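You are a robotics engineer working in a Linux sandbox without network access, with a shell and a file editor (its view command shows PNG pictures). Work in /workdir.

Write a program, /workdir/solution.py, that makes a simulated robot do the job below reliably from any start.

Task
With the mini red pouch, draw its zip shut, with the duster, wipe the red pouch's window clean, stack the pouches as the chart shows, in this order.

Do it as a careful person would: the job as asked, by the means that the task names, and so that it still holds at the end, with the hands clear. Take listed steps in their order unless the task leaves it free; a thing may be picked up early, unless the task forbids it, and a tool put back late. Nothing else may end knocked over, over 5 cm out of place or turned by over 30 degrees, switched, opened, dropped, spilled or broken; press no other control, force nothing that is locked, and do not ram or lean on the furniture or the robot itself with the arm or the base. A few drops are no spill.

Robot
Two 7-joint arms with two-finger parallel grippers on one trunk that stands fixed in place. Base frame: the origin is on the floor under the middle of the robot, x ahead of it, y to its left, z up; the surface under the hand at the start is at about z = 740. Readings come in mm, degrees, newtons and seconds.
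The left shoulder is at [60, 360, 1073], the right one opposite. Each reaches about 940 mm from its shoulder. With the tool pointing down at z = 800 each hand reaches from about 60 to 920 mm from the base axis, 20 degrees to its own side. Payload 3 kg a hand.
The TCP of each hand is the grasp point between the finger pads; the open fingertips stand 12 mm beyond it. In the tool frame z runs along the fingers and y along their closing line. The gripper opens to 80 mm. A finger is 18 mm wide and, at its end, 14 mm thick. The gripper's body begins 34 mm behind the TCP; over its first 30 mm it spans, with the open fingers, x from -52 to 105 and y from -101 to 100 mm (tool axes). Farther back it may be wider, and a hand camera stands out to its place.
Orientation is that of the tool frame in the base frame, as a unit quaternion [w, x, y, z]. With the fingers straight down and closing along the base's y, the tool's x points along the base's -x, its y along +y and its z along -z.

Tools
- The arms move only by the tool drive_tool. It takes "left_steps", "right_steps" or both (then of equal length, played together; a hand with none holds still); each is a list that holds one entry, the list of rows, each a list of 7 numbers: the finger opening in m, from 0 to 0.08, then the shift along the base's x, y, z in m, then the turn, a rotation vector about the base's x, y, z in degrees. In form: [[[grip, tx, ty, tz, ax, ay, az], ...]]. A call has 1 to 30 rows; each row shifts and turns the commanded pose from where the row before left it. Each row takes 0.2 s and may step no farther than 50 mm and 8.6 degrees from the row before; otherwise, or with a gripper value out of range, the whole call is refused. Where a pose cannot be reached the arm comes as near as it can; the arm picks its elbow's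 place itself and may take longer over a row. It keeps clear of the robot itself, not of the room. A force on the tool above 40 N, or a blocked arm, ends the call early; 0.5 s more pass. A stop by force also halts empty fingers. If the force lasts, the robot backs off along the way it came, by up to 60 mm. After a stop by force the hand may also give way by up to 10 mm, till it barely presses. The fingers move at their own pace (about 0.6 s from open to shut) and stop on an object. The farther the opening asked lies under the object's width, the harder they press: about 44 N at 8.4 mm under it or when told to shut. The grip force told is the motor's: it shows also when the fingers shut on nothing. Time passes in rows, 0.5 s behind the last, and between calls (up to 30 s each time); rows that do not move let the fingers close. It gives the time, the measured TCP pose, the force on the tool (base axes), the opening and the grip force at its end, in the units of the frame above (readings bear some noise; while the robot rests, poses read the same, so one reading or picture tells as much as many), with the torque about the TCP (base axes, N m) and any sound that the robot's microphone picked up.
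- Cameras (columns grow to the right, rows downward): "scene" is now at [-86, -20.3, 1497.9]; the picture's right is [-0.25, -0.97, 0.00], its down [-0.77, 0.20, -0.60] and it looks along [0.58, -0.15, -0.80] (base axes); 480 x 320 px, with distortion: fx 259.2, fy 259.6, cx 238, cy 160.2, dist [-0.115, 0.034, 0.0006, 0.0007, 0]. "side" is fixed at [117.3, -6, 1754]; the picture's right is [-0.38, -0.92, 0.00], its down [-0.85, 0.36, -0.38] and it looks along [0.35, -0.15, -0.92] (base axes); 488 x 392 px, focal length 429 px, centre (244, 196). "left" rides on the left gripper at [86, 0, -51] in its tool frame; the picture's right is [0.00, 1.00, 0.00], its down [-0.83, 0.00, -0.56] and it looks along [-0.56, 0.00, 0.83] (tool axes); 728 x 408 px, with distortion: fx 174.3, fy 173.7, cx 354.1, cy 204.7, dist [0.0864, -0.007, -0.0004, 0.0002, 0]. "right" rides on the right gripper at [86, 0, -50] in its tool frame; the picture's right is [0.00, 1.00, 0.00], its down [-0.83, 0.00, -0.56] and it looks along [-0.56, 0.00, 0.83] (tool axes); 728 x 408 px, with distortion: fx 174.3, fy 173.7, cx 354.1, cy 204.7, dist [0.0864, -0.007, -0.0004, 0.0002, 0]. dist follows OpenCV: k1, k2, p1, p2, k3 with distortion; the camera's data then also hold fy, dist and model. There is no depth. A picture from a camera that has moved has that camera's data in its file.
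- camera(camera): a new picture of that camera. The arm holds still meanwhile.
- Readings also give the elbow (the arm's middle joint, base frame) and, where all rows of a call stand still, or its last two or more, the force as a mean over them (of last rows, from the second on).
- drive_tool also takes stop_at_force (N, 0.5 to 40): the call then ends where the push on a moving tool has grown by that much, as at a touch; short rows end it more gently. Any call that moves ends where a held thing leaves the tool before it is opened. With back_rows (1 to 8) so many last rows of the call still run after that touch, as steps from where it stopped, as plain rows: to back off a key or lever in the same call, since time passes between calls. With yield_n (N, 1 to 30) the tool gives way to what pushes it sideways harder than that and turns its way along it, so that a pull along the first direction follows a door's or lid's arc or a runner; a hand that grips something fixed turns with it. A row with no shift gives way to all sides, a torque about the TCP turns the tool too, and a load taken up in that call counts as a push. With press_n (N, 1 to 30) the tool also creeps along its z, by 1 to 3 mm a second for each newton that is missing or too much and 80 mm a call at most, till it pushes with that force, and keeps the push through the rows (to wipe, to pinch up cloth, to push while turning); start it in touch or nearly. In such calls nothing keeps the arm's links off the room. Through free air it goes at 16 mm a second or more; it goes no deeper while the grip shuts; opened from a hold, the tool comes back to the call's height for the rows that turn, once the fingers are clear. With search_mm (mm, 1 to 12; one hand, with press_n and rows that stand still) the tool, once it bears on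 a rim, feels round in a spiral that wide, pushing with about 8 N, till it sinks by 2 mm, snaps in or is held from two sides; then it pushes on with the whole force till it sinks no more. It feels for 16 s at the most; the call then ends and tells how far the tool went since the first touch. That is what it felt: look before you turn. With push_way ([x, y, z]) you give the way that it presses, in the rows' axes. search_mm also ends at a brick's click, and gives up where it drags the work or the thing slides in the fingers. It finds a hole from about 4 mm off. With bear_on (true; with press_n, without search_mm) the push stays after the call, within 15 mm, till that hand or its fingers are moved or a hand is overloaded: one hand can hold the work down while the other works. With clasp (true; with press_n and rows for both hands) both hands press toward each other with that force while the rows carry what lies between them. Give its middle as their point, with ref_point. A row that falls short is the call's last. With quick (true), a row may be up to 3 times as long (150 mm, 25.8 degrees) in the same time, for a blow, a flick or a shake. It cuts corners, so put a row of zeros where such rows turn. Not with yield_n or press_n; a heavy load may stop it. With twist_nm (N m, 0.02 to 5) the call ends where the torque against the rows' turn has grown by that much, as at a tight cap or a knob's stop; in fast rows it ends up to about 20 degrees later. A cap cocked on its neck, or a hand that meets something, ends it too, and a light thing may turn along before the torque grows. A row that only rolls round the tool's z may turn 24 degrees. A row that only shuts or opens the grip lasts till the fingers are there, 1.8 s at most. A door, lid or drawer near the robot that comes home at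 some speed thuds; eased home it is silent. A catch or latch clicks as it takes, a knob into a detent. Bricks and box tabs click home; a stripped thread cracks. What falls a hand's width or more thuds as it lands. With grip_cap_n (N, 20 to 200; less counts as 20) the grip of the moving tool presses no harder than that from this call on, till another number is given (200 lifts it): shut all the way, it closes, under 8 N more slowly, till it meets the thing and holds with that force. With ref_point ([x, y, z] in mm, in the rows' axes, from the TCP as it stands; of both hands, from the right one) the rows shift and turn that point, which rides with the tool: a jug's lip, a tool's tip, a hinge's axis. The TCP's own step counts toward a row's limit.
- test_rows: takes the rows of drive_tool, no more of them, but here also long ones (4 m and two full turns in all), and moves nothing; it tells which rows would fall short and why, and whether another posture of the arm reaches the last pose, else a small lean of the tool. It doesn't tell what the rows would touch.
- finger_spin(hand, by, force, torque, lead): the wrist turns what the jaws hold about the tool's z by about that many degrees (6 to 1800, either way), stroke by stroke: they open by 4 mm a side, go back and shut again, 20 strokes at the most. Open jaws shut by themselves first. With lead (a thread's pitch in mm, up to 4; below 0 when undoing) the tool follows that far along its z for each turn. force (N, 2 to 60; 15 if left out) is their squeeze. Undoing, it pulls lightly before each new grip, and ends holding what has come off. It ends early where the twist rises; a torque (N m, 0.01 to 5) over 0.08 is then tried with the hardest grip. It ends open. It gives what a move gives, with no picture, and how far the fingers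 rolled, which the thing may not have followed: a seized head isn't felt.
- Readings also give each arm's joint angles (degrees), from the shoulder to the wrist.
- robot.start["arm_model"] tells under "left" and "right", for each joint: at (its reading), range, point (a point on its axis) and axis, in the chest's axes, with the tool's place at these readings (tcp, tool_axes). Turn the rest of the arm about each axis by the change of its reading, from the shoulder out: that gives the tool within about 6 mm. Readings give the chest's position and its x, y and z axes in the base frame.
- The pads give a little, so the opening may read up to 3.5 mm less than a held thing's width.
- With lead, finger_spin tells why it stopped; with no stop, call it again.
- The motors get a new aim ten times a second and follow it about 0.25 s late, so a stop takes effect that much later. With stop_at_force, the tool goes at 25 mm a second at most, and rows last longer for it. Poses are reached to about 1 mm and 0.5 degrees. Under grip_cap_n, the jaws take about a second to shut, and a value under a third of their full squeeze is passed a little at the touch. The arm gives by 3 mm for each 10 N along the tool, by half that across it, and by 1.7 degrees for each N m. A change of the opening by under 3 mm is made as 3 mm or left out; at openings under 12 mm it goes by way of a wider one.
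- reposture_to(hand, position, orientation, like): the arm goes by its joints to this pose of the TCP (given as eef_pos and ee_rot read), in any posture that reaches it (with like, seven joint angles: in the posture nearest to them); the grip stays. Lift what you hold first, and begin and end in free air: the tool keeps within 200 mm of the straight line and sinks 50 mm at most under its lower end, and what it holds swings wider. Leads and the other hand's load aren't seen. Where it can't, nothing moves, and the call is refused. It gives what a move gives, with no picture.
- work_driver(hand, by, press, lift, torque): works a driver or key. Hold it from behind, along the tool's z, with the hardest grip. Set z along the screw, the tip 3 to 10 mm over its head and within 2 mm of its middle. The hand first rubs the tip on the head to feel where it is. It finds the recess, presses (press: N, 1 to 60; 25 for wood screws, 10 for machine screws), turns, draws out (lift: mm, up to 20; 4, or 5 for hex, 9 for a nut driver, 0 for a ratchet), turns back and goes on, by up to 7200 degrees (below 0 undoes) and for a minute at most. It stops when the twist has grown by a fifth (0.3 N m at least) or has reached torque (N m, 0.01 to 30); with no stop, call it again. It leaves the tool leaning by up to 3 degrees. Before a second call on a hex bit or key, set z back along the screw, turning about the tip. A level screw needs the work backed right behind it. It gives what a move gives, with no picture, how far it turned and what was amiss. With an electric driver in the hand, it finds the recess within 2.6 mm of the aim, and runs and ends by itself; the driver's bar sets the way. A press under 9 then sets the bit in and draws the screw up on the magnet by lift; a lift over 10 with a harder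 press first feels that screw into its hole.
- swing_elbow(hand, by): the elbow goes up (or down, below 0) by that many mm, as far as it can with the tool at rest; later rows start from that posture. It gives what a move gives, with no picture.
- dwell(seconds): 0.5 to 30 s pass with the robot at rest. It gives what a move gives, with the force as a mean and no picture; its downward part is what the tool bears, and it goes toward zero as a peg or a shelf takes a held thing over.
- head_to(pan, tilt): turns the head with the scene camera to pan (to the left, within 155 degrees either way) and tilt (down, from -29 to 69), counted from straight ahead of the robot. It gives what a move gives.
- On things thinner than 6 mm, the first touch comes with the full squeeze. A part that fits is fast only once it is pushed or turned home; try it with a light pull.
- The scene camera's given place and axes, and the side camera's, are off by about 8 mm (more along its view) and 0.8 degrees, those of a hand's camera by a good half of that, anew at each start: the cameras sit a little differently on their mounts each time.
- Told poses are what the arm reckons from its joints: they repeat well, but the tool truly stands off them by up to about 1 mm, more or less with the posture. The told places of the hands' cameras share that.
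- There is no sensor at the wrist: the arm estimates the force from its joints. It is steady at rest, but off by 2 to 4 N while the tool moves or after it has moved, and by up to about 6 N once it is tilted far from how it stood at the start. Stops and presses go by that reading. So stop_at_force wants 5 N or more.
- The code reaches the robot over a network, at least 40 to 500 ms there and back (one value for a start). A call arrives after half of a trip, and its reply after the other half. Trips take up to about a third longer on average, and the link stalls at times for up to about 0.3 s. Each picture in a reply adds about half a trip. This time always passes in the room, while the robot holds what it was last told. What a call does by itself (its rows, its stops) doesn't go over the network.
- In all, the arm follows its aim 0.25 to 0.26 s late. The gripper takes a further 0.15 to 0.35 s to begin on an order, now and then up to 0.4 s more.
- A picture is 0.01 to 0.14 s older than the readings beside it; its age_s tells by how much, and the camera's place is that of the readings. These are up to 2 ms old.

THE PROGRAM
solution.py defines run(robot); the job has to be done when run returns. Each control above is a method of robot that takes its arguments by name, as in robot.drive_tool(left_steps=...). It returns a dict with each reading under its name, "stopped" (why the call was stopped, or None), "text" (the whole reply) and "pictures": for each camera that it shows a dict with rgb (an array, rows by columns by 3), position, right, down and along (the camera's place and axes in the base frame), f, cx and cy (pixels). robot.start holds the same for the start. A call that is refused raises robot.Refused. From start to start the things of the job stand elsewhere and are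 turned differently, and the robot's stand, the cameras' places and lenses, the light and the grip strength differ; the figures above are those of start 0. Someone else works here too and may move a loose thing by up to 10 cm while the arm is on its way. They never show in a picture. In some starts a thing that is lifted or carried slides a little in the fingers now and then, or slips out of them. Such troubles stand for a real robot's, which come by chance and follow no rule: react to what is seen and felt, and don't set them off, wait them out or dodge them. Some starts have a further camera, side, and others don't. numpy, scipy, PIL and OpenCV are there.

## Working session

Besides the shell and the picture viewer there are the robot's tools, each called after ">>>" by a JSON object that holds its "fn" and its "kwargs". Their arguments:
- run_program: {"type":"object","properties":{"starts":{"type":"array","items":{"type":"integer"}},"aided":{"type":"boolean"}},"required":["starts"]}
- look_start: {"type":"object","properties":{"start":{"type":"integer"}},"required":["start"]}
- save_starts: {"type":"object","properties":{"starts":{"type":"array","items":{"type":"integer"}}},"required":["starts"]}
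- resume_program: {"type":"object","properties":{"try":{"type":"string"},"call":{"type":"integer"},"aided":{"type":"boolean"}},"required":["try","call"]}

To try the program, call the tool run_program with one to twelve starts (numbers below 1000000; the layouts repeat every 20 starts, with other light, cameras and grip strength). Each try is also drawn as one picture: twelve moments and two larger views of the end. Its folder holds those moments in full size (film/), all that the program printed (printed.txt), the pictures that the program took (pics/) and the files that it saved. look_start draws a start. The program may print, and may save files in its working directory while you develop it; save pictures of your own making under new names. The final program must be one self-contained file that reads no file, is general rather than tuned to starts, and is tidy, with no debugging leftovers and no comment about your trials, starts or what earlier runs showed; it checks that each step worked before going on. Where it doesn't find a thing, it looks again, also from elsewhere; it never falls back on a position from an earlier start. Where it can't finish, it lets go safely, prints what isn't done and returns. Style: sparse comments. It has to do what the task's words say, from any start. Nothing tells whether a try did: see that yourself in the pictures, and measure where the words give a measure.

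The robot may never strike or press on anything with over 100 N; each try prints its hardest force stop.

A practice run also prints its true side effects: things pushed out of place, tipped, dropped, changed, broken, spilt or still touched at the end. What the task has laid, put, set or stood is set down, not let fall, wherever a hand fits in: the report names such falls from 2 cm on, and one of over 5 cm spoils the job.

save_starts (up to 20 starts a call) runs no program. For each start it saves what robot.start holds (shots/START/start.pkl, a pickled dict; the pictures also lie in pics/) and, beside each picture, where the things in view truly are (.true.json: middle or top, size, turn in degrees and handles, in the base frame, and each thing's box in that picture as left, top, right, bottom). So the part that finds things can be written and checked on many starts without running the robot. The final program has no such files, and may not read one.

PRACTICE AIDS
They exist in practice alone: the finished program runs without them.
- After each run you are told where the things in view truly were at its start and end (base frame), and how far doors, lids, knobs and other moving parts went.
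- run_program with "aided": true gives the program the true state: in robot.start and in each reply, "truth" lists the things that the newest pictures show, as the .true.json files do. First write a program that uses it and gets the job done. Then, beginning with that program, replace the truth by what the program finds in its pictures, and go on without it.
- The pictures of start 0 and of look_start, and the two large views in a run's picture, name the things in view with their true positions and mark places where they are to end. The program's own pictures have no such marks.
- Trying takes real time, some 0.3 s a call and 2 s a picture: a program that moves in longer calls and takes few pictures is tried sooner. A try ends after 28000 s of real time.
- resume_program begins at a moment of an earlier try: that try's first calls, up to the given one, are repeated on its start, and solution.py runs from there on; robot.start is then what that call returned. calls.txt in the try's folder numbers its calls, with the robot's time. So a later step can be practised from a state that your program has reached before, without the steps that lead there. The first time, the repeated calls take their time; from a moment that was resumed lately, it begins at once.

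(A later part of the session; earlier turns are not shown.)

>>> {"fn": "run_program", "kwargs": {"starts": [0,3,4,8,11,16,20,21,23,24,28,12], "aided": true}}

```text
start 0: the program ran to its end; ended at 203 s after 101 calls; force stops 0; side effects: none; picture: runs/016_start0/film.png
truly, at the start (base frame, mm): mini red pouch middle [367.0, -142.0, 768.0]; duster middle [370.0, -370.0, 751.0], its own corners [[419.0, -422.0, 750.0], [420.0, -317.0, 750.0], [321.0, -318.0, 750.0], [320.0, -422.0, 750.0]], 100% lying open; packing card middle [525.0, -394.0, 804.0], turned 0.0 degrees; packing card middle [525.0, -430.0, 804.0], turned 0.0 degrees; packing card middle [525.0, -466.0, 804.0], turned 0.0 degrees; packing card middle [525.0, -502.0, 804.0], turned 0.0 degrees; mini blue pouch middle [380.0, 128.0, 761.0]; mini blue pouch middle [545.0, 153.0, 761.0]; mini blue pouch middle [545.0, -34.0, 761.0]; white stacking plate middle [540.0, -245.0, 753.0], turned -90.0 degrees; pouch batch board middle [455.0, -140.0, 755.0], turned -90.0 degrees
truly, at the end (base frame, mm): mini red pouch middle [381.0, -123.0, 767.0]; duster middle [373.0, -376.0, 760.0], its own corners [[399.0, -417.0, 750.0], [423.0, -353.0, 750.0], [367.0, -346.0, 761.0], [334.0, -381.0, 750.0]], 50% lying open; packing card middle [525.0, -395.0, 804.0], turned 0.0 degrees; packing card middle [525.0, -431.0, 804.0], turned 0.0 degrees; packing card middle [525.0, -467.0, 804.0], turned 0.0 degrees; packing card middle [525.0, -503.0, 804.0], turned 0.0 degrees; mini blue pouch middle [380.0, 128.0, 761.0]; mini blue pouch middle [545.0, 153.0, 761.0]; mini blue pouch middle [545.0, -34.0, 761.0]; white stacking plate middle [540.0, -245.0, 753.0], turned -90.0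 degrees; door lever middle [722.0, 512.0, 1021.0], turned to -0.0 degrees (shut 0.0, open 40.0); door middle [722.0, 800.0, 999.0], turned to 0.0 degrees (shut 0.0, open 100.0)
truly, parts that move: door turns from 0 (shut) to 100 (open) degrees: 0 at the start, 0 to 0 on the way, 0 at the end; door lever turns from 0 (shut) to 40 (open) degrees: -0 at the start, -0 to -0 on the way, -0 at the end
lf.stand_by.swing r [ 445.  -342.   903.9] a=[96 10  0] e=0.6 F=[0.1 0.7 0.1] o=2.8 g=43.8 q=[ -18   -9   19  157   23   35 -114]
        T duster [444, -338, 885]   920.0 [[429, -294], [438, -394], [463, -392], [452, -292]]
[90] t=181.1 r=710 wipe_window.wipe_half l [374.6 -67.6 815.2] a=[-84  20   0] e=9.7 F=[1.2 1.1 0.3] o=44.0 g=0.1 q=[ 32  24  24 139  33   1 -64]
        T mini red pouch [381, -123, 767]   786.0 [[330, -56], [346, -212], [437, -185], [420, -46]]
wipe_window: the arm fell 10 mm short
[91] t=182.3 r=714 let_go l [374.2 -67.7 860.3] a=[-84  20   0] e=0.4 F=[ 0.2 -1.1  0.5] o=44.0 g=0.1 q=[ 34  16  22 141  32   8 -61]
[92] t=183.5 r=720 let_go l [375.2 -27.4 949.3] a=[-84  20   0] e=1.1 F=[-0.2 -0.3 -0.3] o=44.0 g=0.0 q=[ 30  -2  21 146  32  21 -61]
[93] t=186.9 r=732 let_go.park.swing l [ 420.6  579.4 1020. ] a=[0 0 0] e=0.8 F=[ 0.7 -0.9  0.1] o=44.0 g=0.1 q=[-32 -18   1 146   0  52 -32]
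[94] t=190.2 r=744 let_go.swing r [ 373.1 -372.5  903.9] a=[  0 -10   0] e=0.6 F=[0.6 1.2 0.2] o=2.8 g=44.2 q=[-22 -18  22 164   9  44  -9]
        T duster [371, -371, 884]   915.0 [[321, -352], [313, -376], [426, -372], [422, -365]]
[95] t=191.0 r=747 let_go r [ 373.1 -373.1  873.6] a=[  0 -10   0] e=0.5 F=[0.8 0.  0.4] o=2.8 g=43.8 q=[-23 -12  22 165   7  37  -7]
        T duster [371, -372, 854]   884.0 [[313, -376], [426, -373], [422, -367], [321, -351]]
[96] t=196.0 r=767 let_go r [ 373.4 -372.6  767.4] a=[  0 -10   0] e=0.6 F=[-0.3  1.6  1.2] o=2.8 g=43.9 q=[-22  14  15 162 -17  16  10]
        T duster [373, -372, 758]   778.0 [[321, -352], [316, -375], [408, -401], [421, -350]]
[97] t=197.6 r=773 let_go r [ 373.4 -372.8  766.9] a=[  0 -10   0] e=0.5 F=[0.3 0.6 1.8] o=15.8 g=0.1 q=[-21  14  15 162 -17  16  10]
        T duster [373, -375, 758]   778.0 [[319, -355], [328, -391], [408, -408], [423, -351]]
[98] t=198.8 r=777 let_go r [ 372.7 -372.7  811.6] a=[  0 -10   0] e=1.1 F=[ 0.2  0.2 -0.6] o=15.8 g=0.1 q=[-25   2  22 164  -3  24   0]
        T duster [373, -376, 760]   782.0 [[319, -354], [328, -391], [407, -411], [416, -346]]
[99] t=199.9 r=779 let_go r [ 372.8 -412.5  901.8] a=[  0 -10   0] e=0.9 F=[ 0.6  0.4 -1.1] o=15.8 g=0.0 q=[-25 -17  18 164   6  43 -13]
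[100] t=200.8 r=781 let_go.park r [ 373.7 -412.8  902.7] a=[  0 -10   0] e=1.3 F=[ 0.1 -0.5  0.5] o=15.8 g=0.0 q=[-25 -17  18 163   6  43 -13]
[101] t=202.8 r=783 let_go.park.swing r [ 420.4 -579.5 1019.9] a=[0 0 0] e=0.6 F=[-0.6  1.2  0.4] o=15.8 g=0.1 q=[-34 -18   3 146   1  52 -32]

start 3: the program ran to its end; ended at 227 s after 102 calls; force stops 0; side effects: none; picture: runs/016_start3/film.png
truly, at the start (base frame, mm): mini red pouch middle [417.0, -192.0, 768.0]; duster middle [420.0, -420.0, 751.0], its own corners [[469.0, -472.0, 750.0], [470.0, -367.0, 750.0], [371.0, -368.0, 750.0], [370.0, -472.0, 750.0]], 100% lying open; packing card middle [575.0, -444.0, 804.0], turned 0.0 degrees; packing card middle [575.0, -480.0, 804.0], turned 0.0 degrees; packing card middle [575.0, -516.0, 804.0], turned 0.0 degrees; packing card middle [575.0, -552.0, 804.0], turned 0.0 degrees; mini blue pouch middle [430.0, 78.0, 761.0]; mini blue pouch middle [595.0, 103.0, 761.0]; mini blue pouch middle [595.0, -84.0, 761.0]; white stacking plate middle [602.0, -316.0, 753.0], turned -164.0 degrees; pouch batch board middle [505.0, -190.0, 755.0], turned -90.0 degrees
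truly, at the end (base frame, mm): mini red pouch middle [431.0, -175.0, 767.0]; duster middle [422.0, -434.0, 758.0], its own corners [[467.0, -453.0, 751.0], [473.0, -442.0, 750.0], [389.0, -429.0, 756.0], [377.0, -450.0, 751.0]], 42% lying open; packing card middle [575.0, -445.0, 804.0], turned 0.0 degrees; packing card middle [575.0, -481.0, 804.0], turned 0.0 degrees; packing card middle [575.0, -517.0, 804.0], turned 0.0 degrees; packing card middle [575.0, -553.0, 804.0], turned 0.0 degrees; mini blue pouch middle [430.0, 78.0, 761.0]; mini blue pouch middle [595.0, 103.0, 761.0]; mini blue pouch middle [595.0, -84.0, 761.0]; white stacking plate middle [602.0, -316.0, 753.0], turned -164.0 degrees; door lever middle [772.0, 462.0, 1021.0], turned to -0.0 degrees (shut 0.0, open 40.0); door middle [772.0, 750.0, 999.0], turned to 0.0 degrees (shut 0.0, open 100.0)
truly, parts that move: door lever turns from 0 (shut) to 40 (open) degrees: -0 at the start, -0 to -0 on the way, -0 at the end; door turns from 0 (shut) to 100 (open) degrees: 0 at the start, 0 to 0 on the way, 0 at the end
T duster [426, -250, 902]   925.0 [[405, -210], [407, -290], [440, -294], [443, -215]]
[90] t=200.4 r=744 wipe_half.stand_by.swing r [ 480.7 -398.6  904.2] a=[93 10  0] e=0.4 F=[ 0.2 -0.9 -0.9] o=6.8 g=23.1 q=[ -14   -3    7  150   18   36 -115]
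        T duster [475, -397, 900]   920.0 [[461, -352], [454, -437], [487, -445], [486, -354]]
[91] t=202.5 r=761 wipe_window.wipe_half l [ 425.3 -120.6  814.5] a=[-87  21   0] e=10.4 F=[ 0.2 -0.5  0.5] o=44.0 g=0.0 q=[ 36  31  17 125  20   9 -56]
        T mini red pouch [431, -175, 767]   786.0 [[380, -108], [389, -260], [487, -236], [470, -97]]
wipe_window: the arm fell 10 mm short
[92] t=204.2 r=770 let_go l [ 424.9 -120.8  859.2] a=[-87  20   0] e=0.5 F=[-0.7 -0.6 -0.1] o=44.0 g=0.1 q=[ 36  25  17 127  19  14 -54]
[93] t=206.4 r=779 let_go l [425.  -82.2 949.6] a=[-87  20   0] e=1.6 F=[-1.3 -0.1  0.3] o=44.0 g=0.1 q=[ 30   9  19 132  22  24 -56]
[94] t=209.3 r=792 let_go.park.swing l [ 419.8  580.3 1020.3] a=[0 0 0] e=0.5 F=[-0.3 -2.1  1.4] o=44.0 g=0.1 q=[-32 -18   0 146   0  52 -31]
[95] t=212.6 r=807 let_go.swing r [ 420.2 -434.3  904. ] a=[0 0 0] e=0.5 F=[-0.1 -0.2 -1.3] o=6.8 g=23.4 q=[-37 -14  28 161  12  32 -20]
[96] t=213.7 r=811 let_go r [ 420.5 -433.7  873.5] a=[0 0 0] e=0.6 F=[-0.8 -0.7 -0.8] o=6.8 g=23.4 q=[-39  -7  29 162   8  25 -17]
        T duster [422, -427, 869]   892.0 [[373, -425], [465, -440], [454, -401], [387, -403]]
[97] t=219.0 r=834 let_go r [ 420.7 -433.5  766.4] a=[0 0 0] e=0.7 F=[ 0.  -0.7  1.3] o=6.8 g=23.3 q=[-31  18  12 157 -33   7  13]
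        T duster [422, -427, 763]   785.0 [[374, -424], [465, -441], [467, -415], [389, -402]]
[98] t=220.9 r=840 let_go r [ 420.5 -433.5  766.4] a=[0 0 0] e=0.2 F=[ 0.  -0.9  0.3] o=15.8 g=0.0 q=[-31  18  12 157 -33   7  13]
        T duster [422, -431, 760]   780.0 [[379, -409], [371, -446], [464, -449], [458, -397]]
[99] t=222.5 r=844 let_go r [ 419.6 -434.4  810.2] a=[0 0 0] e=1.9 F=[ 1.1  1.1 -1.5] o=15.8 g=0.0 q=[-43   8  27 160 -17  13   0]
        T duster [422, -434, 758]   776.0 [[369, -414], [369, -453], [467, -453], [469, -400]]
[100] t=224.0 r=846 let_go r [ 420.1 -473.2  900.7] a=[0 0 0] e=1.0 F=[-0.3  0.8  0.1] o=15.8 g=0.0 q=[-46 -12  31 160  11  31 -26]
[101] t=225.2 r=848 let_go.park r [ 420.1 -473.7  903.4] a=[0 0 0] e=0.9 F=[ 0.1 -0.8 -1.9] o=15.8 g=0.0 q=[-46 -12  31 159  11  32 -26]
[102] t=227.2 r=851 let_go.park.swing r [ 420.4 -580.7 1020.2] a=[0 0 0] e=0.8 F=[ 0.1 -0.5 -2.1] o=15.8 g=0.1 q=[-32 -18   1 146   0  52 -32]

start 4: the program ran to its end; ended at 216 s after 101 calls; force stops 0; side effects: none; picture: runs/016_start4/film.png
truly, at the start (base frame, mm): mini red pouch middle [567.0, -92.0, 768.0]; duster middle [570.0, -320.0, 751.0], its own corners [[619.0, -372.0, 750.0], [620.0, -268.0, 750.0], [521.0, -268.0, 750.0], [520.0, -372.0, 750.0]], 100% lying open; packing card middle [725.0, -344.0, 804.0], turned 0.0 degrees; packing card middle [725.0, -380.0, 804.0], turned 0.0 degrees; packing card middle [725.0, -416.0, 804.0], turned 0.0 degrees; packing card middle [725.0, -452.0, 804.0], turned 0.0 degrees; mini blue pouch middle [580.0, 178.0, 761.0]; mini blue pouch middle [745.0, 203.0, 761.0]; mini blue pouch middle [745.0, 16.0, 761.0]; white stacking plate middle [740.0, -195.0, 753.0], turned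 -90.0 degrees; pouch batch board middle [655.0, -90.0, 755.0], turned -90.0 degrees
truly, at the end (base frame, mm): mini red pouch middle [578.0, -77.0, 767.0]; duster middle [571.0, -309.0, 757.0], its own corners [[622.0, -319.0, 752.0], [613.0, -295.0, 751.0], [530.0, -280.0, 750.0], [564.0, -319.0, 750.0]], 43% lying open; packing card middle [725.0, -345.0, 804.0], turned 0.0 degrees; packing card middle [725.0, -381.0, 804.0], turned 0.0 degrees; packing card middle [725.0, -417.0, 804.0], turned 0.0 degrees; packing card middle [725.0, -453.0, 804.0], turned 0.0 degrees; mini blue pouch middle [580.0, 178.0, 761.0]; mini blue pouch middle [745.0, 203.0, 761.0]; mini blue pouch middle [745.0, 16.0, 761.0]; white stacking plate middle [740.0, -195.0, 753.0], turned -90.0 degrees
truly, parts that move: door lever turns from 0 (shut) to 40 (open) degrees: -0 at the start, -0 to -0 on the way, -0 at the end
.5  1.4  0.7] o=5.4 g=5.2 q=[-27  21  44 128  24  33 -99]
        T duster [575, -150, 892]   923.0 [[565, -206], [576, -208], [592, -112], [546, -120]]
[90] t=193.1 r=686 wipe_half.stand_by.swing r [ 633.  -299.   903.6] a=[94 10  0] e=0.6 F=[-1.5  1.1  0.7] o=5.4 g=5.0 q=[ -3  18   8 121  12  41 -99]
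        T duster [625, -300, 890]   920.0 [[608, -351], [623, -355], [642, -270], [600, -261]]
[91] t=194.8 r=694 wipe_window.wipe_half l [572.2 -22.5 813.3] a=[-86  20   0] e=11.8 F=[ 3.2 -1.3 -1.7] o=44.2 g=0.0 q=[ 20  36  17 115  20  19 -72]
        T mini red pouch [578, -77, 767]   786.0 [[526, -11], [541, -165], [634, -139], [616, 0]]
wipe_window: the arm fell 12 mm short
[92] t=196.1 r=699 let_go l [572.3 -22.3 858.4] a=[-86  20   0] e=0.2 F=[ 1.4  0.9 -1.8] o=44.2 g=0.0 q=[ 19  30  17 116  20  24 -70]
[93] t=197.4 r=703 let_go l [572.3  17.3 947.9] a=[-86  20   0] e=1.1 F=[ 1.9 -1.6 -0.8] o=44.2 g=0.0 q=[ 15  17  17 120  20  34 -71]
        T duster [627, -300, 890]   920.0 [[610, -351], [624, -355], [644, -271], [601, -262]]
[94] t=199.6 r=710 let_go.park.swing l [ 418.5  580.2 1020. ] a=[0 0 0] e=1.5 F=[ 2.8 -0.4 -1.2] o=44.2 g=0.0 q=[-32 -18   0 146   0  52 -32]
[95] t=202.9 r=724 let_go.swing r [ 577.3 -315.7  903.4] a=[0 0 0] e=0.9 F=[0.  1.  1.2] o=3.5 g=44.3 q=[ 13  10  -8 133   2  37   3]
        T duster [576, -310, 891]   922.0 [[529, -288], [533, -311], [626, -305], [620, -287]]
[96] t=203.8 r=727 let_go r [ 577.5 -315.8  872.6] a=[0 0 0] e=0.8 F=[-0.4  0.4  1.3] o=3.5 g=43.8 q=[ 12  14  -7 134   3  32   2]
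        T duster [576, -310, 860]   892.0 [[529, -288], [533, -310], [626, -305], [620, -287]]
[97] t=208.9 r=745 let_go r [ 577.9 -316.5  768.1] a=[0 0 0] e=2.3 F=[-0.7  0.4  7.4] o=3.5 g=44.0 q=[ 10  29  -4 131   7  20   0]
[98] t=210.9 r=751 let_go r [ 577.8 -316.6  768.2] a=[0 0 0] e=0.3 F=[0.6 1.5 1.7] o=16.6 g=0.0 q=[ 10  29  -4 131   7  20   0]
        T duster [573, -311, 759]   784.0 [[515, -320], [616, -336], [618, -294], [523, -293]]
[99] t=212.2 r=755 let_go r [ 577.5 -316.1  811.5] a=[0 0 0] e=1.7 F=[-0.4  1.8 -0.3] o=16.6 g=0.0 q=[ 11  23  -6 133   5  25   1]
        T duster [571, -309, 757]   781.0 [[522, -286], [512, -314], [613, -336], [607, -284]]
[100] t=213.5 r=758 let_go r [ 577.1 -356.2  900.3] a=[0 0 0] e=2.9 F=[-0.4  0.8  0.6] o=16.6 g=0.0 q=[  9  10  -8 134   3  36  -2]
[101] t=215.5 r=761 let_go.park.swing r [ 419.6 -580.2 1020.3] a=[0 0 0] e=0.9 F=[-0.1  1.3  0.4] o=16.6 g=0.0 q=[-32 -18   0 146   1  52 -32]

start 8: the program ran to its end; ended at 197 s after 105 calls; force stops 0; side effects: none; picture: runs/016_start8/film.png
truly, at the start (base frame, mm): mini red pouch middle [367.0, -92.0, 768.0]; duster middle [370.0, -320.0, 751.0], its own corners [[419.0, -372.0, 750.0], [420.0, -267.0, 750.0], [321.0, -268.0, 750.0], [320.0, -372.0, 750.0]], 100% lying open; packing card middle [525.0, -344.0, 804.0], turned 0.0 degrees; packing card middle [525.0, -380.0, 804.0], turned 0.0 degrees; packing card middle [525.0, -416.0, 804.0], turned 0.0 degrees; packing card middle [525.0, -452.0, 804.0], turned 0.0 degrees; mini blue pouch middle [380.0, 178.0, 761.0]; mini blue pouch middle [545.0, 203.0, 761.0]; mini blue pouch middle [545.0, 16.0, 761.0]; white stacking plate middle [556.0, -199.0, 753.0], turned 45.0 degrees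; pouch batch board middle [455.0, -90.0, 755.0], turned -90.0 degrees
truly, at the end (base frame, mm): mini red pouch middle [381.0, -77.0, 767.0]; duster middle [367.0, -316.0, 762.0], its own corners [[416.0, -322.0, 751.0], [400.0, -298.0, 750.0], [348.0, -285.0, 755.0], [351.0, -319.0, 750.0]], 40% lying open; packing card middle [525.0, -346.0, 804.0], turned 0.0 degrees; packing card middle [525.0, -381.0, 804.0], turned 0.0 degrees; packing card middle [525.0, -417.0, 804.0], turned 0.0 degrees; packing card middle [525.0, -453.0, 804.0], turned 0.0 degrees; mini blue pouch middle [380.0, 178.0, 761.0]; mini blue pouch middle [545.0, 203.0, 761.0]; mini blue pouch middle [545.0, 16.0, 761.0]; white stacking plate middle [556.0, -199.0, 753.0], turned 45.0 degrees; door lever middle [722.0, 562.0, 1021.0], turned to -0.0 degrees (shut 0.0, open 40.0); door middle [722.0, 850.0, 999.0], turned to 0.0 degrees (shut 0.0, open 100.0)
truly, parts that move: door lever turns from 0 (shut) to 40 (open) degrees: -0 at the start, -0 to -0 on the way, -0 at the end; door turns from 0 (shut) to 100 (open) degrees: 0 at the start, 0 to 0 on the way, 0 at the end
and_by.swing r [ 438.6 -297.   904.6] a=[95 10  0] e=0.8 F=[-0.9 -0.2 -1.1] o=3.8 g=24.9 q=[ -14  -10   23  158   26   34 -109]
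        T duster [440, -296, 894]   933.0 [[437, -247], [415, -335], [462, -344], [450, -249]]
[93] t=176.5 r=678 wipe_window.wipe_half l [374.4 -20.8 816. ] a=[-85  20   0] e=9.1 F=[ 1.2 -0.7 -0.6] o=44.2 g=0.0 q=[ 28  21  26 143  51   2 -84]
        T mini red pouch [381, -77, 767]   786.0 [[330, -10], [345, -166], [437, -139], [420, 0]]
wipe_window: the arm fell 9 mm short
[94] t=177.7 r=682 let_go l [373.9 -21.7 859.9] a=[-85  20   0] e=1.5 F=[1.6 0.5 1.1] o=44.2 g=0.1 q=[ 32  12  21 145  44   9 -76]
[95] t=178.9 r=687 let_go l [373.8  18.6 949.8] a=[-85  20   0] e=1.5 F=[2.1 0.  1.1] o=44.2 g=0.1 q=[ 30  -8  18 151  37  24 -70]
[96] t=181.6 r=698 let_go.park.swing l [ 419.2  580.2 1020.3] a=[0 0 0] e=0.9 F=[ 0.1 -1.5  0.3] o=44.2 g=0.0 q=[-32 -18   1 146   0  52 -32]
[97] t=184.8 r=711 let_go.swing r [ 372.8 -319.6  903.6] a=[  0 -10   0] e=0.7 F=[0.5 0.9 0.1] o=3.8 g=24.7 q=[-16 -18  25 164  13  44  -3]
        T duster [371, -321, 893]   922.0 [[318, -337], [420, -329], [420, -314], [336, -291]]
[98] t=185.6 r=713 let_go r [ 372.4 -319.6  874.6] a=[  0 -10   0] e=0.9 F=[-1.4  0.9  0.6] o=3.8 g=24.8 q=[-17 -13  26 164  11  38  -1]
        T duster [371, -320, 864]   893.0 [[318, -336], [420, -329], [419, -313], [336, -290]]
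[99] t=190.6 r=731 let_go r [ 372.8 -319.6  767.3] a=[  0 -10   0] e=0.5 F=[-0.1  0.6  2.9] o=3.8 g=25.2 q=[-15  14  18 162 -15  15  17]
        T duster [370, -319, 762]   786.0 [[336, -290], [320, -336], [416, -330], [406, -290]]
[100] t=192.2 r=736 let_go r [ 372.9 -319.6  766.8] a=[  0 -10   0] e=0.5 F=[-0.3  0.9  1.3] o=15.7 g=0.1 q=[-15  14  17 162 -15  15  17]
        T duster [371, -317, 761]   785.0 [[318, -329], [411, -337], [411, -291], [338, -285]]
[101] t=193.4 r=739 let_go r [ 373.  -319.3  811.9] a=[  0 -10   0] e=0.5 F=[-0.7  0.5 -1.2] o=15.7 g=0.0 q=[-20   3  26 164   0  23   6]
        T duster [367, -316, 762]   792.0 [[317, -333], [410, -329], [409, -289], [329, -288]]
[102] t=194.6 r=741 let_go r [ 373.1 -359.3  901.9] a=[  0 -10   0] e=0.8 F=[-0.1  0.8 -1.6] o=15.7 g=0.1 q=[-20 -18  22 164  10  43  -8]
[103] t=195.3 r=742 let_go.park r [ 373.2 -359.3  904. ] a=[  0 -10   0] e=0.5 F=[-0.3  0.7 -1.2] o=15.7 g=0.2 q=[-19 -19  22 164  10  44  -7]
[104] t=196.9 r=745 let_go.park.swing r [ 420.1 -580.2 1019.8] a=[0 0 0] e=0.5 F=[-1.2  1.   0.2] o=15.7 g=0.0 q=[-33 -18   1 146   1  52 -32]

start 11: the program ran to its end; ended at 190 s after 106 calls; force stops 1, the hardest at 40 N; side effects: none; picture: runs/016_start11/film.png
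truly, at the start (base frame, mm): mini red pouch middle [517.0, -192.0, 768.0]; duster middle [520.0, -420.0, 751.0], its own corners [[569.0, -472.0, 750.0], [570.0, -367.0, 750.0], [471.0, -368.0, 750.0], [470.0, -472.0, 750.0]], 100% lying open; packing card middle [675.0, -443.0, 804.0], turned 0.0 degrees; packing card middle [675.0, -479.0, 804.0], turned 0.0 degrees; packing card middle [675.0, -515.0, 804.0], turned 0.0 degrees; packing card middle [675.0, -551.0, 804.0], turned 0.0 degrees; mini blue pouch middle [530.0, 78.0, 761.0]; mini blue pouch middle [695.0, 103.0, 761.0]; mini blue pouch middle [695.0, -84.0, 761.0]; white stacking plate middle [690.0, -295.0, 753.0], turned -90.0 degrees; pouch batch board middle [605.0, -190.0, 755.0], turned -90.0 degrees
truly, at the end (base frame, mm): mini red pouch middle [525.0, -174.0, 767.0]; duster middle [530.0, -433.0, 757.0], its own corners [[575.0, -432.0, 750.0], [572.0, -407.0, 750.0], [520.0, -425.0, 751.0], [522.0, -473.0, 750.0]], 46% lying open; packing card middle [675.0, -445.0, 804.0], turned 0.0 degrees; packing card middle [675.0, -481.0, 804.0], turned 0.0 degrees; packing card middle [675.0, -517.0, 804.0], turned 0.0 degrees; packing card middle [675.0, -553.0, 804.0], turned 0.0 degrees; mini blue pouch middle [530.0, 78.0, 761.0]; mini blue pouch middle [695.0, 103.0, 761.0]; mini blue pouch middle [695.0, -84.0, 761.0]; white stacking plate middle [690.0, -295.0, 753.0], turned -90.0 degrees
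truly, parts that move: door lever turns from 0 (shut) to 40 (open) degrees: -0 at the start, -0 to -0 on the way, -0 at the end
     T duster [530, -243, 895]   940.0 [[502, -229], [544, -290], [569, -277], [535, -197]]
[94] t=167.9 r=651 wipe_half.stand_by.swing r [ 571.7 -397.6  905.1] a=[92 10  0] e=1.0 F=[ 1.3  0.8 -1. ] o=3.5 g=25.1 q=[ -16   10   10  133   13   39 -109]
        T duster [577, -395, 893]   928.0 [[548, -387], [594, -442], [617, -429], [579, -346]]
[95] t=169.5 r=660 wipe_window.wipe_half l [ 520.9 -117.8  811.5] a=[-88  20   0] e=13.7 F=[ 1.   0.9 -0.7] o=44.1 g=0.0 q=[ 30  39  16 111  16  19 -60]
        T mini red pouch [525, -174, 767]   786.0 [[477, -104], [481, -258], [577, -239], [568, -99]]
wipe_window: the arm fell 14 mm short
[96] t=170.7 r=666 let_go l [ 520.8 -118.3  857.3] a=[-88  20   0] e=0.9 F=[ 0.5  3.2 -1. ] o=44.1 g=0.2 q=[ 30  33  16 112  15  23 -59]
[97] t=171.8 r=671 let_go l [521.  -78.1 946.9] a=[-88  20   0] e=0.5 F=[ 0.4  1.8 -1.7] o=44.1 g=0.1 q=[ 25  19  18 118  17  31 -61]
[98] t=174.4 r=682 let_go.park.swing l [ 419.9  580.6 1019.9] a=[0 0 0] e=0.6 F=[-0.6 -0.1 -1.1] o=44.1 g=0.1 q=[-32 -18   1 146   0  52 -31]
[99] t=177.6 r=698 let_go.swing r [ 529.3 -421.8  904.3] a=[0 0 0] e=0.9 F=[ 2.7 -0.1  0.1] o=3.1 g=24.8 q=[ -9   4   1 142   0  34  -8]
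        T duster [530, -428, 891]   921.0 [[485, -448], [499, -471], [576, -433], [568, -412]]
[100] t=178.3 r=701 let_go r [ 529.5 -421.9  873.5] a=[0 0 0] e=0.6 F=[1.  0.5 0.9] o=3.1 g=24.3 q=[ -8   8   1 143   0  29  -7]
        T duster [530, -428, 860]   890.0 [[485, -448], [499, -471], [576, -434], [568, -412]]
[101] t=183.3 r=721 let_go r [ 529.5 -422.2  767. ] a=[0 0 0] e=0.7 F=[0.8 1.5 2.4] o=3.1 g=25.3 q=[ -8  25   0 140   0  15  -7]
        T duster [531, -427, 760]   787.0 [[486, -449], [503, -472], [576, -426], [556, -390]]
[102] t=184.9 r=726 let_go r [ 529.4 -422.2  766.3] a=[0 0 0] e=0.7 F=[1.7 0.8 0.4] o=16.4 g=0.0 q=[ -8  25   0 140   0  14  -7]
[103] t=186.1 r=730 let_go r [ 528.9 -422.1  811.3] a=[0 0 0] e=0.9 F=[-0.1  0.8 -1.5] o=16.4 g=0.0 q=[ -8  18   1 142   0  20  -7]
        T duster [530, -433, 758]   778.0 [[511, -405], [495, -469], [566, -464], [565, -400]]
[104] t=187.3 r=733 let_go r [ 529.2 -462.3  901. ] a=[0 0 0] e=1.0 F=[ 0.4  2.3 -0.1] o=16.4 g=0.0 q=[-12   5  -1 141   0  34 -12]
[105] t=188.1 r=734 let_go.park r [ 529.7 -462.7  903.8] a=[0 0 0] e=0.7 F=[ 0.   0.1 -0.4] o=16.4 g=0.1 q=[-12   5  -1 141   0  34 -12]
[106] t=189.5 r=736 let_go.park.swing r [ 420.  -580.1 1020.5] a=[0 0 0] e=0.9 F=[ 2.1 -0.1  0.4] o=16.4 g=0.0 q=[-32 -18   1 146   1  52 -32]

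start 16: the program ran to its end; ended at 212 s after 108 calls; force stops 0; side effects: none; picture: runs/016_start16/film.png
truly, at the start (base frame, mm): mini red pouch middle [517.0, -42.0, 768.0]; duster middle [520.0, -270.0, 751.0], its own corners [[569.0, -322.0, 750.0], [570.0, -217.0, 750.0], [471.0, -218.0, 750.0], [470.0, -322.0, 750.0]], 100% lying open; packing card middle [675.0, -293.0, 804.0], turned 0.0 degrees; packing card middle [675.0, -329.0, 804.0], turned 0.0 degrees; packing card middle [675.0, -365.0, 804.0], turned 0.0 degrees; packing card middle [675.0, -401.0, 804.0], turned 0.0 degrees; mini blue pouch middle [530.0, 228.0, 761.0]; mini blue pouch middle [695.0, 253.0, 761.0]; mini blue pouch middle [695.0, 66.0, 761.0]; white stacking plate middle [690.0, -145.0, 753.0], turned -90.0 degrees; pouch batch board middle [605.0, -40.0, 755.0], turned -90.0 degrees
truly, at the end (base frame, mm): mini red pouch middle [523.0, -28.0, 767.0]; duster middle [522.0, -270.0, 758.0], its own corners [[570.0, -287.0, 750.0], [568.0, -262.0, 750.0], [519.0, -247.0, 752.0], [492.0, -290.0, 750.0]], 48% lying open; packing card middle [675.0, -295.0, 804.0], turned 0.0 degrees; packing card middle [675.0, -331.0, 804.0], turned 0.0 degrees; packing card middle [675.0, -367.0, 804.0], turned 0.0 degrees; packing card middle [675.0, -403.0, 804.0], turned 0.0 degrees; mini blue pouch middle [530.0, 228.0, 761.0]; mini blue pouch middle [695.0, 253.0, 761.0]; mini blue pouch middle [695.0, 66.0, 761.0]; white stacking plate middle [690.0, -145.0, 753.0], turned -90.0 degrees
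truly, parts that move: door lever turns from 0 (shut) to 40 (open) degrees: -0 at the start, -0 to -0 on the way, -0 at the end
.  -102.5  904.5] a=[91 28  0] e=0.9 F=[ 0.9  0.6 -1.5] o=4.6 g=25.0 q=[-45  27  68 139   5  21 -77]
        T duster [517, -100, 897]   930.0 [[498, -66], [496, -134], [529, -143], [528, -55]]
[96] t=188.4 r=684 wipe_half.stand_by.swing r [ 564.6 -251.9  903.7] a=[91 10  0] e=0.5 F=[-0.2  0.1 -1.3] o=4.6 g=25.7 q=[ -4  10  14 135  14  35 -92]
        T duster [561, -251, 896]   928.0 [[542, -214], [540, -289], [577, -296], [568, -202]]
[97] t=190.0 r=693 wipe_window.wipe_half l [518.9  27.3 814.1] a=[-89  20   0] e=10.5 F=[ 0.3  0.5 -2.1] o=43.9 g=0.1 q=[ 18  28  18 129  32  16 -86]
        T mini red pouch [523, -28, 767]   786.0 [[477, 42], [478, -112], [574, -94], [567, 46]]
wipe_window: the arm fell 11 mm short
[98] t=191.3 r=698 let_go l [519.3  27.5 858.8] a=[-89  20   0] e=0.5 F=[ 0.9  0.6 -0.6] o=43.9 g=0.0 q=[ 18  21  17 130  30  21 -83]
[99] t=192.6 r=703 let_go l [519.5  67.7 948.8] a=[-89  20   0] e=0.8 F=[ 0.2 -0.3 -0.6] o=43.9 g=0.1 q=[ 14   6  16 134  29  33 -83]
[100] t=195.0 r=712 let_go.park.swing l [ 420.   579.7 1020.3] a=[0 0 0] e=0.5 F=[ 0.1 -0.5 -0.2] o=43.9 g=0.0 q=[-31 -18   0 146   0  52 -31]
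[101] t=198.2 r=724 let_go.swing r [ 522.7 -270.8  903.5] a=[0 0 0] e=0.8 F=[-0.3 -0.7 -0.3] o=4.6 g=24.7 q=[  5   3   6 143   0  34  11]
[102] t=199.1 r=727 let_go r [ 521.8 -270.1  872.6] a=[0 0 0] e=0.9 F=[ 1.1 -0.4 -0.2] o=4.6 g=25.0 q=[  6   8   5 143  -1  29  12]
        T duster [521, -266, 865]   896.0 [[484, -245], [471, -281], [568, -273], [556, -240]]
[103] t=204.2 r=745 let_go r [ 522.6 -270.7  766.2] a=[0 0 0] e=0.9 F=[ 1.5 -0.1 -0.8] o=4.6 g=24.7 q=[ 10  25   0 141   0  14  11]
[104] t=205.9 r=751 let_go r [ 522.5 -270.8  765.7] a=[0 0 0] e=0.5 F=[ 0.9 -0.2 -1. ] o=15.6 g=0.0 q=[ 10  25   0 141   0  14  11]
        T duster [523, -268, 761]   788.0 [[484, -243], [475, -284], [570, -283], [560, -241]]
[105] t=207.1 r=754 let_go r [ 522.4 -271.   810.4] a=[0 0 0] e=0.9 F=[ 1.4 -0.7 -0.9] o=15.4 g=0.1 q=[ 10  17   0 142   0  20  11]
        T duster [522, -270, 758]   781.0 [[482, -245], [476, -290], [570, -287], [554, -236]]
[106] t=208.4 r=756 let_go r [ 522.  -310.8  900.2] a=[0 0 0] e=1.2 F=[ 0.7 -1.2 -1.1] o=15.4 g=0.2 q=[  7   3  -1 144   0  33   6]
[107] t=209.3 r=757 let_go.park r [ 521.9 -310.8  902.2] a=[0 0 0] e=1.4 F=[ 0.7 -1.2 -0.5] o=15.4 g=0.2 q=[  7   3  -1 144   0  33   6]
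[108] t=211.4 r=760 let_go.park.swing r [ 419.6 -580.5 1020.2] a=[0 0 0] e=0.7 F=[ 1.6 -0.2 -0.1] o=15.4 g=0.1 q=[-32 -18   0 146   0  52 -32]

start 20: the program ran to its end; ended at 161 s after 78 calls; force stops 0; side effects: batch teal is still touched; picture: runs/016_start20/film.png
truly, at the start (base frame, mm): mini red pouch middle [367.0, -142.0, 768.0]; duster middle [370.0, -370.0, 751.0], its own corners [[419.0, -422.0, 750.0], [420.0, -317.0, 750.0], [321.0, -318.0, 750.0], [320.0, -422.0, 750.0]], 100% lying open; packing card middle [525.0, -394.0, 804.0], turned 0.0 degrees; packing card middle [525.0, -430.0, 804.0], turned 0.0 degrees; packing card middle [525.0, -466.0, 804.0], turned 0.0 degrees; packing card middle [525.0, -502.0, 804.0], turned 0.0 degrees; mini blue pouch middle [380.0, 128.0, 761.0]; mini blue pouch middle [545.0, 153.0, 761.0]; mini blue pouch middle [545.0, -34.0, 761.0]; white stacking plate middle [540.0, -245.0, 753.0], turned -90.0 degrees; pouch batch board middle [455.0, -140.0, 755.0], turned -90.0 degrees
truly, at the end (base frame, mm): mini red pouch middle [358.0, -139.0, 767.0]; duster middle [370.0, -370.0, 751.0], its own corners [[419.0, -422.0, 750.0], [420.0, -317.0, 750.0], [321.0, -318.0, 750.0], [320.0, -422.0, 750.0]], 100% lying open; packing card middle [525.0, -395.0, 804.0], turned 0.0 degrees; packing card middle [525.0, -431.0, 804.0], turned 0.0 degrees; packing card middle [525.0, -467.0, 804.0], turned 0.0 degrees; packing card middle [553.0, -244.0, 758.0], turned 90.0 degrees; mini blue pouch middle [542.0, -246.0, 804.0]; mini blue pouch middle [517.0, -238.0, 789.0]; mini blue pouch middle [455.0, -245.0, 768.0]; white stacking plate middle [540.0, -245.0, 753.0], turned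 -90.0 degrees; pouch batch board middle [455.0, -140.0, 755.0], turned -90.0 degrees; door lever middle [722.0, 512.0, 1021.0], turned to -0.0 degrees (shut 0.0, open 40.0); door middle [722.0, 800.0, 999.0], turned to 0.0 degrees (shut 0.0, open 100.0)
truly, parts that move: door lever turns from 0 (shut) to 40 (open) degrees: -0 at the start, -0 to -0 on the way, -0 at the end; door turns from 0 (shut) to 100 (open) degrees: 0 at the start, 0 to 0 on the way, 0 at the end
ate r [373.1 166.7 902.8] a=[90  0  0] e=0.5 F=[-0.3  1.4  0.3] o=79.7 g=0.1 q=[ 58  23   2 113  -1  44 -30]
[70] pic right add_layer.next_pouch.locate
    >> find blue [379.2 131.  773.7] yaw 0.0 q=0.88 (guess [376.6 139.9 773.7] 0)
[71] t=142.2 r=408 build_stack.add_layer.take_pouch r [335.6 131.1 770.2] a=[90  0  0] e=2.2 F=[ 1.  -1.1  2.6] o=31.7 g=0.1 q=[ 58  33   2 123  -3  24 -27]
        T mini blue pouch [380, 129, 759]   772.0 [[335, 200], [335, 61], [435, 56], [426, 201]]
[72] t=144.8 r=419 build_stack.add_layer.take_pouch r [335.4 131.3 770.2] a=[90  0  0] e=2.1 F=[ 1.7 -0.7  4.3] o=2.9 g=22.4 q=[ 58  33   2 122  -3  24 -27]
        T mini blue pouch [376, 129, 760]   774.0 [[331, 199], [329, 64], [437, 60], [421, 201]]
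[73] t=147.9 r=431 build_stack.add_layer.take_pouch r [355.3 130.9 917.8] a=[90  0  0] e=0.7 F=[-0.1 -0.7 -1. ] o=2.9 g=22.6 q=[ 54  16   5 122  -2  42 -30]
        T mini blue pouch [369, 129, 864]   918.0 [[334, 63], [398, 61], [405, 197], [340, 200]]
[74] t=153.0 r=451 build_stack.add_layer.lay_pouch r [ 512.6 -243.4  917.9] a=[90  0  0] e=0.4 F=[0.7 0.  0.4] o=2.9 g=23.1 q=[ 27   1 -13 143   0  36 -76]
[75] pic right build_stack.add_layer.lay_pouch
[76] t=157.4 r=493 build_stack.add_layer.lay_pouch r [ 502.6 -243.   789.6] a=[90  0  0] e=4.9 F=[-0.1 -1.2 10.5] o=2.9 g=22.6 q=[ 29  20 -11 144  14  16 -85]
        T mini blue pouch [541, -245, 791]   811.0 [[494, -181], [503, -313], [613, -291], [585, -176]]
        T mini blue pouch [522, -238, 776]   795.0 [[452, -280], [559, -318], [592, -192], [510, -154]]
[77] t=159.4 r=510 build_stack.add_layer.lay_pouch r [ 503.4 -242.9  792. ] a=[90  0  0] e=7.4 F=[-1.  -0.1  6. ] o=15.4 g=3.3 q=[ 29  20 -12 144  14  16 -85]
        T mini blue pouch [546, -246, 791]   814.0 [[502, -178], [500, -309], [590, -314], [591, -176]]
add_layer: the arm fell 7 mm short
[78] t=160.6 r=525 build_stack.let_go r [ 501.1 -243.4  830.5] a=[90  0  1] e=6.9 F=[ 1.4 -0.6  0.5] o=15.4 g=3.2 q=[ 31  13 -14 146   9  22 -82]
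        T mini red pouch [358, -139, 767]   786.0 [[302, -214], [400, -211], [413, -71], [323, -62]]
        T mini blue pouch [542, -246, 804]   831.0 [[500, -174], [498, -313], [585, -315], [588, -174]]
        T mini blue pouch [517, -238, 789]   818.0 [[449, -281], [552, -316], [586, -192], [505, -153]]
        T mini blue pouch [455, -245, 768]   782.0 [[401, -306], [521, -308], [510, -180], [420, -168]]
clearing the right hand: the arm fell 7 mm short
END the arm fell 7 mm short

start 21: the program ran to its end; ended at 174 s after 96 calls; force stops 1, the hardest at 40 N; side effects: batch teal is still touched; picture: runs/016_start21/film.png
truly, at the start (base frame, mm): mini red pouch middle [417.0, -92.0, 768.0]; duster middle [420.0, -320.0, 751.0], its own corners [[469.0, -372.0, 750.0], [470.0, -268.0, 750.0], [371.0, -268.0, 750.0], [370.0, -372.0, 750.0]], 100% lying open; packing card middle [575.0, -344.0, 804.0], turned 0.0 degrees; packing card middle [575.0, -380.0, 804.0], turned 0.0 degrees; packing card middle [575.0, -416.0, 804.0], turned 0.0 degrees; packing card middle [575.0, -452.0, 804.0], turned 0.0 degrees; mini blue pouch middle [430.0, 178.0, 761.0]; mini blue pouch middle [595.0, 203.0, 761.0]; mini blue pouch middle [595.0, 16.0, 761.0]; white stacking plate middle [646.0, -189.0, 753.0], turned 94.0 degrees; pouch batch board middle [505.0, -90.0, 755.0], turned -90.0 degrees
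truly, at the end (base frame, mm): mini red pouch middle [417.0, -92.0, 768.0]; duster middle [420.0, -320.0, 751.0], its own corners [[469.0, -372.0, 750.0], [470.0, -268.0, 750.0], [371.0, -268.0, 750.0], [370.0, -372.0, 750.0]], 100% lying open; packing card middle [575.0, -345.0, 804.0], turned 0.0 degrees; packing card middle [575.0, -381.0, 804.0], turned 0.0 degrees; packing card middle [659.0, -189.0, 758.0], turned 94.0 degrees; packing card middle [575.0, -453.0, 804.0], turned 0.0 degrees; mini blue pouch middle [622.0, -193.0, 845.0]; mini blue pouch middle [656.0, -158.0, 782.0]; mini blue pouch middle [553.0, -200.0, 766.0]; white stacking plate middle [646.0, -189.0, 753.0], turned 94.0 degrees; pouch batch board middle [505.0, -90.0, 755.0], turned -90.0 degrees; door lever middle [772.0, 561.0, 1021.0], turned to -0.0 degrees (shut 0.0, open 40.0); door middle [772.0, 850.0, 999.0], turned to 0.0 degrees (shut 0.0, open 100.0)
truly, parts that move: door lever turns from 0 (shut) to 40 (open) degrees: -0 at the start, -0 to -0 on the way, -0 at the end; door turns from 0 (shut) to 100 (open) degrees: 0 at the start, 0 to 0 on the way, 0 at the end
 0.3  0.5 -0.7] o=80.0 g=0.0 q=[-32 -18   0 146   0  52 -32]
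[87] t=152.5 r=442 next_pouch.locate.swing r [418.2 203.1 903.8] a=[90  0  0] e=0.6 F=[ 0.8 -0.6  1.1] o=80.0 g=0.0 q=[ 56  31   2 100  -1  49 -32]
[88] t=153.3 r=444 add_layer.next_pouch.locate r [418.4 203.2 896.3] a=[90  0  0] e=0.5 F=[-1.1  0.5  1.1] o=80.0 g=0.0 q=[ 56  32   2 100  -1  48 -32]
[89] pic right add_layer.next_pouch.locate
    >> find blue [430.4 179.9 773.5] yaw -0.2 q=0.90 (guess [423.1 177.1 773.5] 0)
[90] t=156.6 r=453 build_stack.add_layer.take_pouch r [385.6 180.8 769.6] a=[90  0  0] e=1.8 F=[-0.1 -1.2  3. ] o=29.2 g=0.3 q=[ 57  41   2 107  -3  32 -29]
        T mini blue pouch [428, 178, 759]   772.0 [[383, 250], [383, 111], [486, 107], [474, 251]]
[91] t=159.9 r=467 build_stack.add_layer.take_pouch r [385.8 180.9 769.9] a=[90  0  0] e=2.1 F=[-0.5  0.7  5.1] o=2.9 g=20.5 q=[ 57  41   2 107  -3  32 -29]
        T mini blue pouch [425, 178, 760]   774.0 [[380, 248], [379, 113], [486, 109], [470, 251]]
[92] t=162.9 r=482 build_stack.add_layer.take_pouch r [405.6 180.  918.1] a=[90  0  0] e=0.5 F=[-0.3 -0.5 -1.7] o=2.9 g=20.2 q=[ 55  26   2 106  -2  48 -32]
        T mini blue pouch [418, 178, 865]   919.0 [[382, 113], [447, 110], [454, 246], [389, 250]]
[93] t=168.1 r=509 build_stack.add_layer.lay_pouch r [ 619.6 -191.5  917.8] a=[94  0  0] e=0.4 F=[-0.7  1.7  0.1] o=2.9 g=20.8 q=[ 25  18  -9 119   4  43 -80]
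[94] pic right build_stack.add_layer.lay_pouch
[95] t=172.5 r=552 build_stack.add_layer.lay_pouch r [ 609.5 -191.8  791.6] a=[94  0  0] e=6.8 F=[-1.1 -0.4 14. ] o=3.1 g=21.0 q=[ 24  32  -7 121   8  28 -82]
        T mini blue pouch [647, -193, 790]   816.0 [[599, -129], [604, -257], [709, -245], [687, -120]]
        T mini blue pouch [663, -159, 776]   796.0 [[587, -129], [633, -244], [742, -188], [724, -99]]
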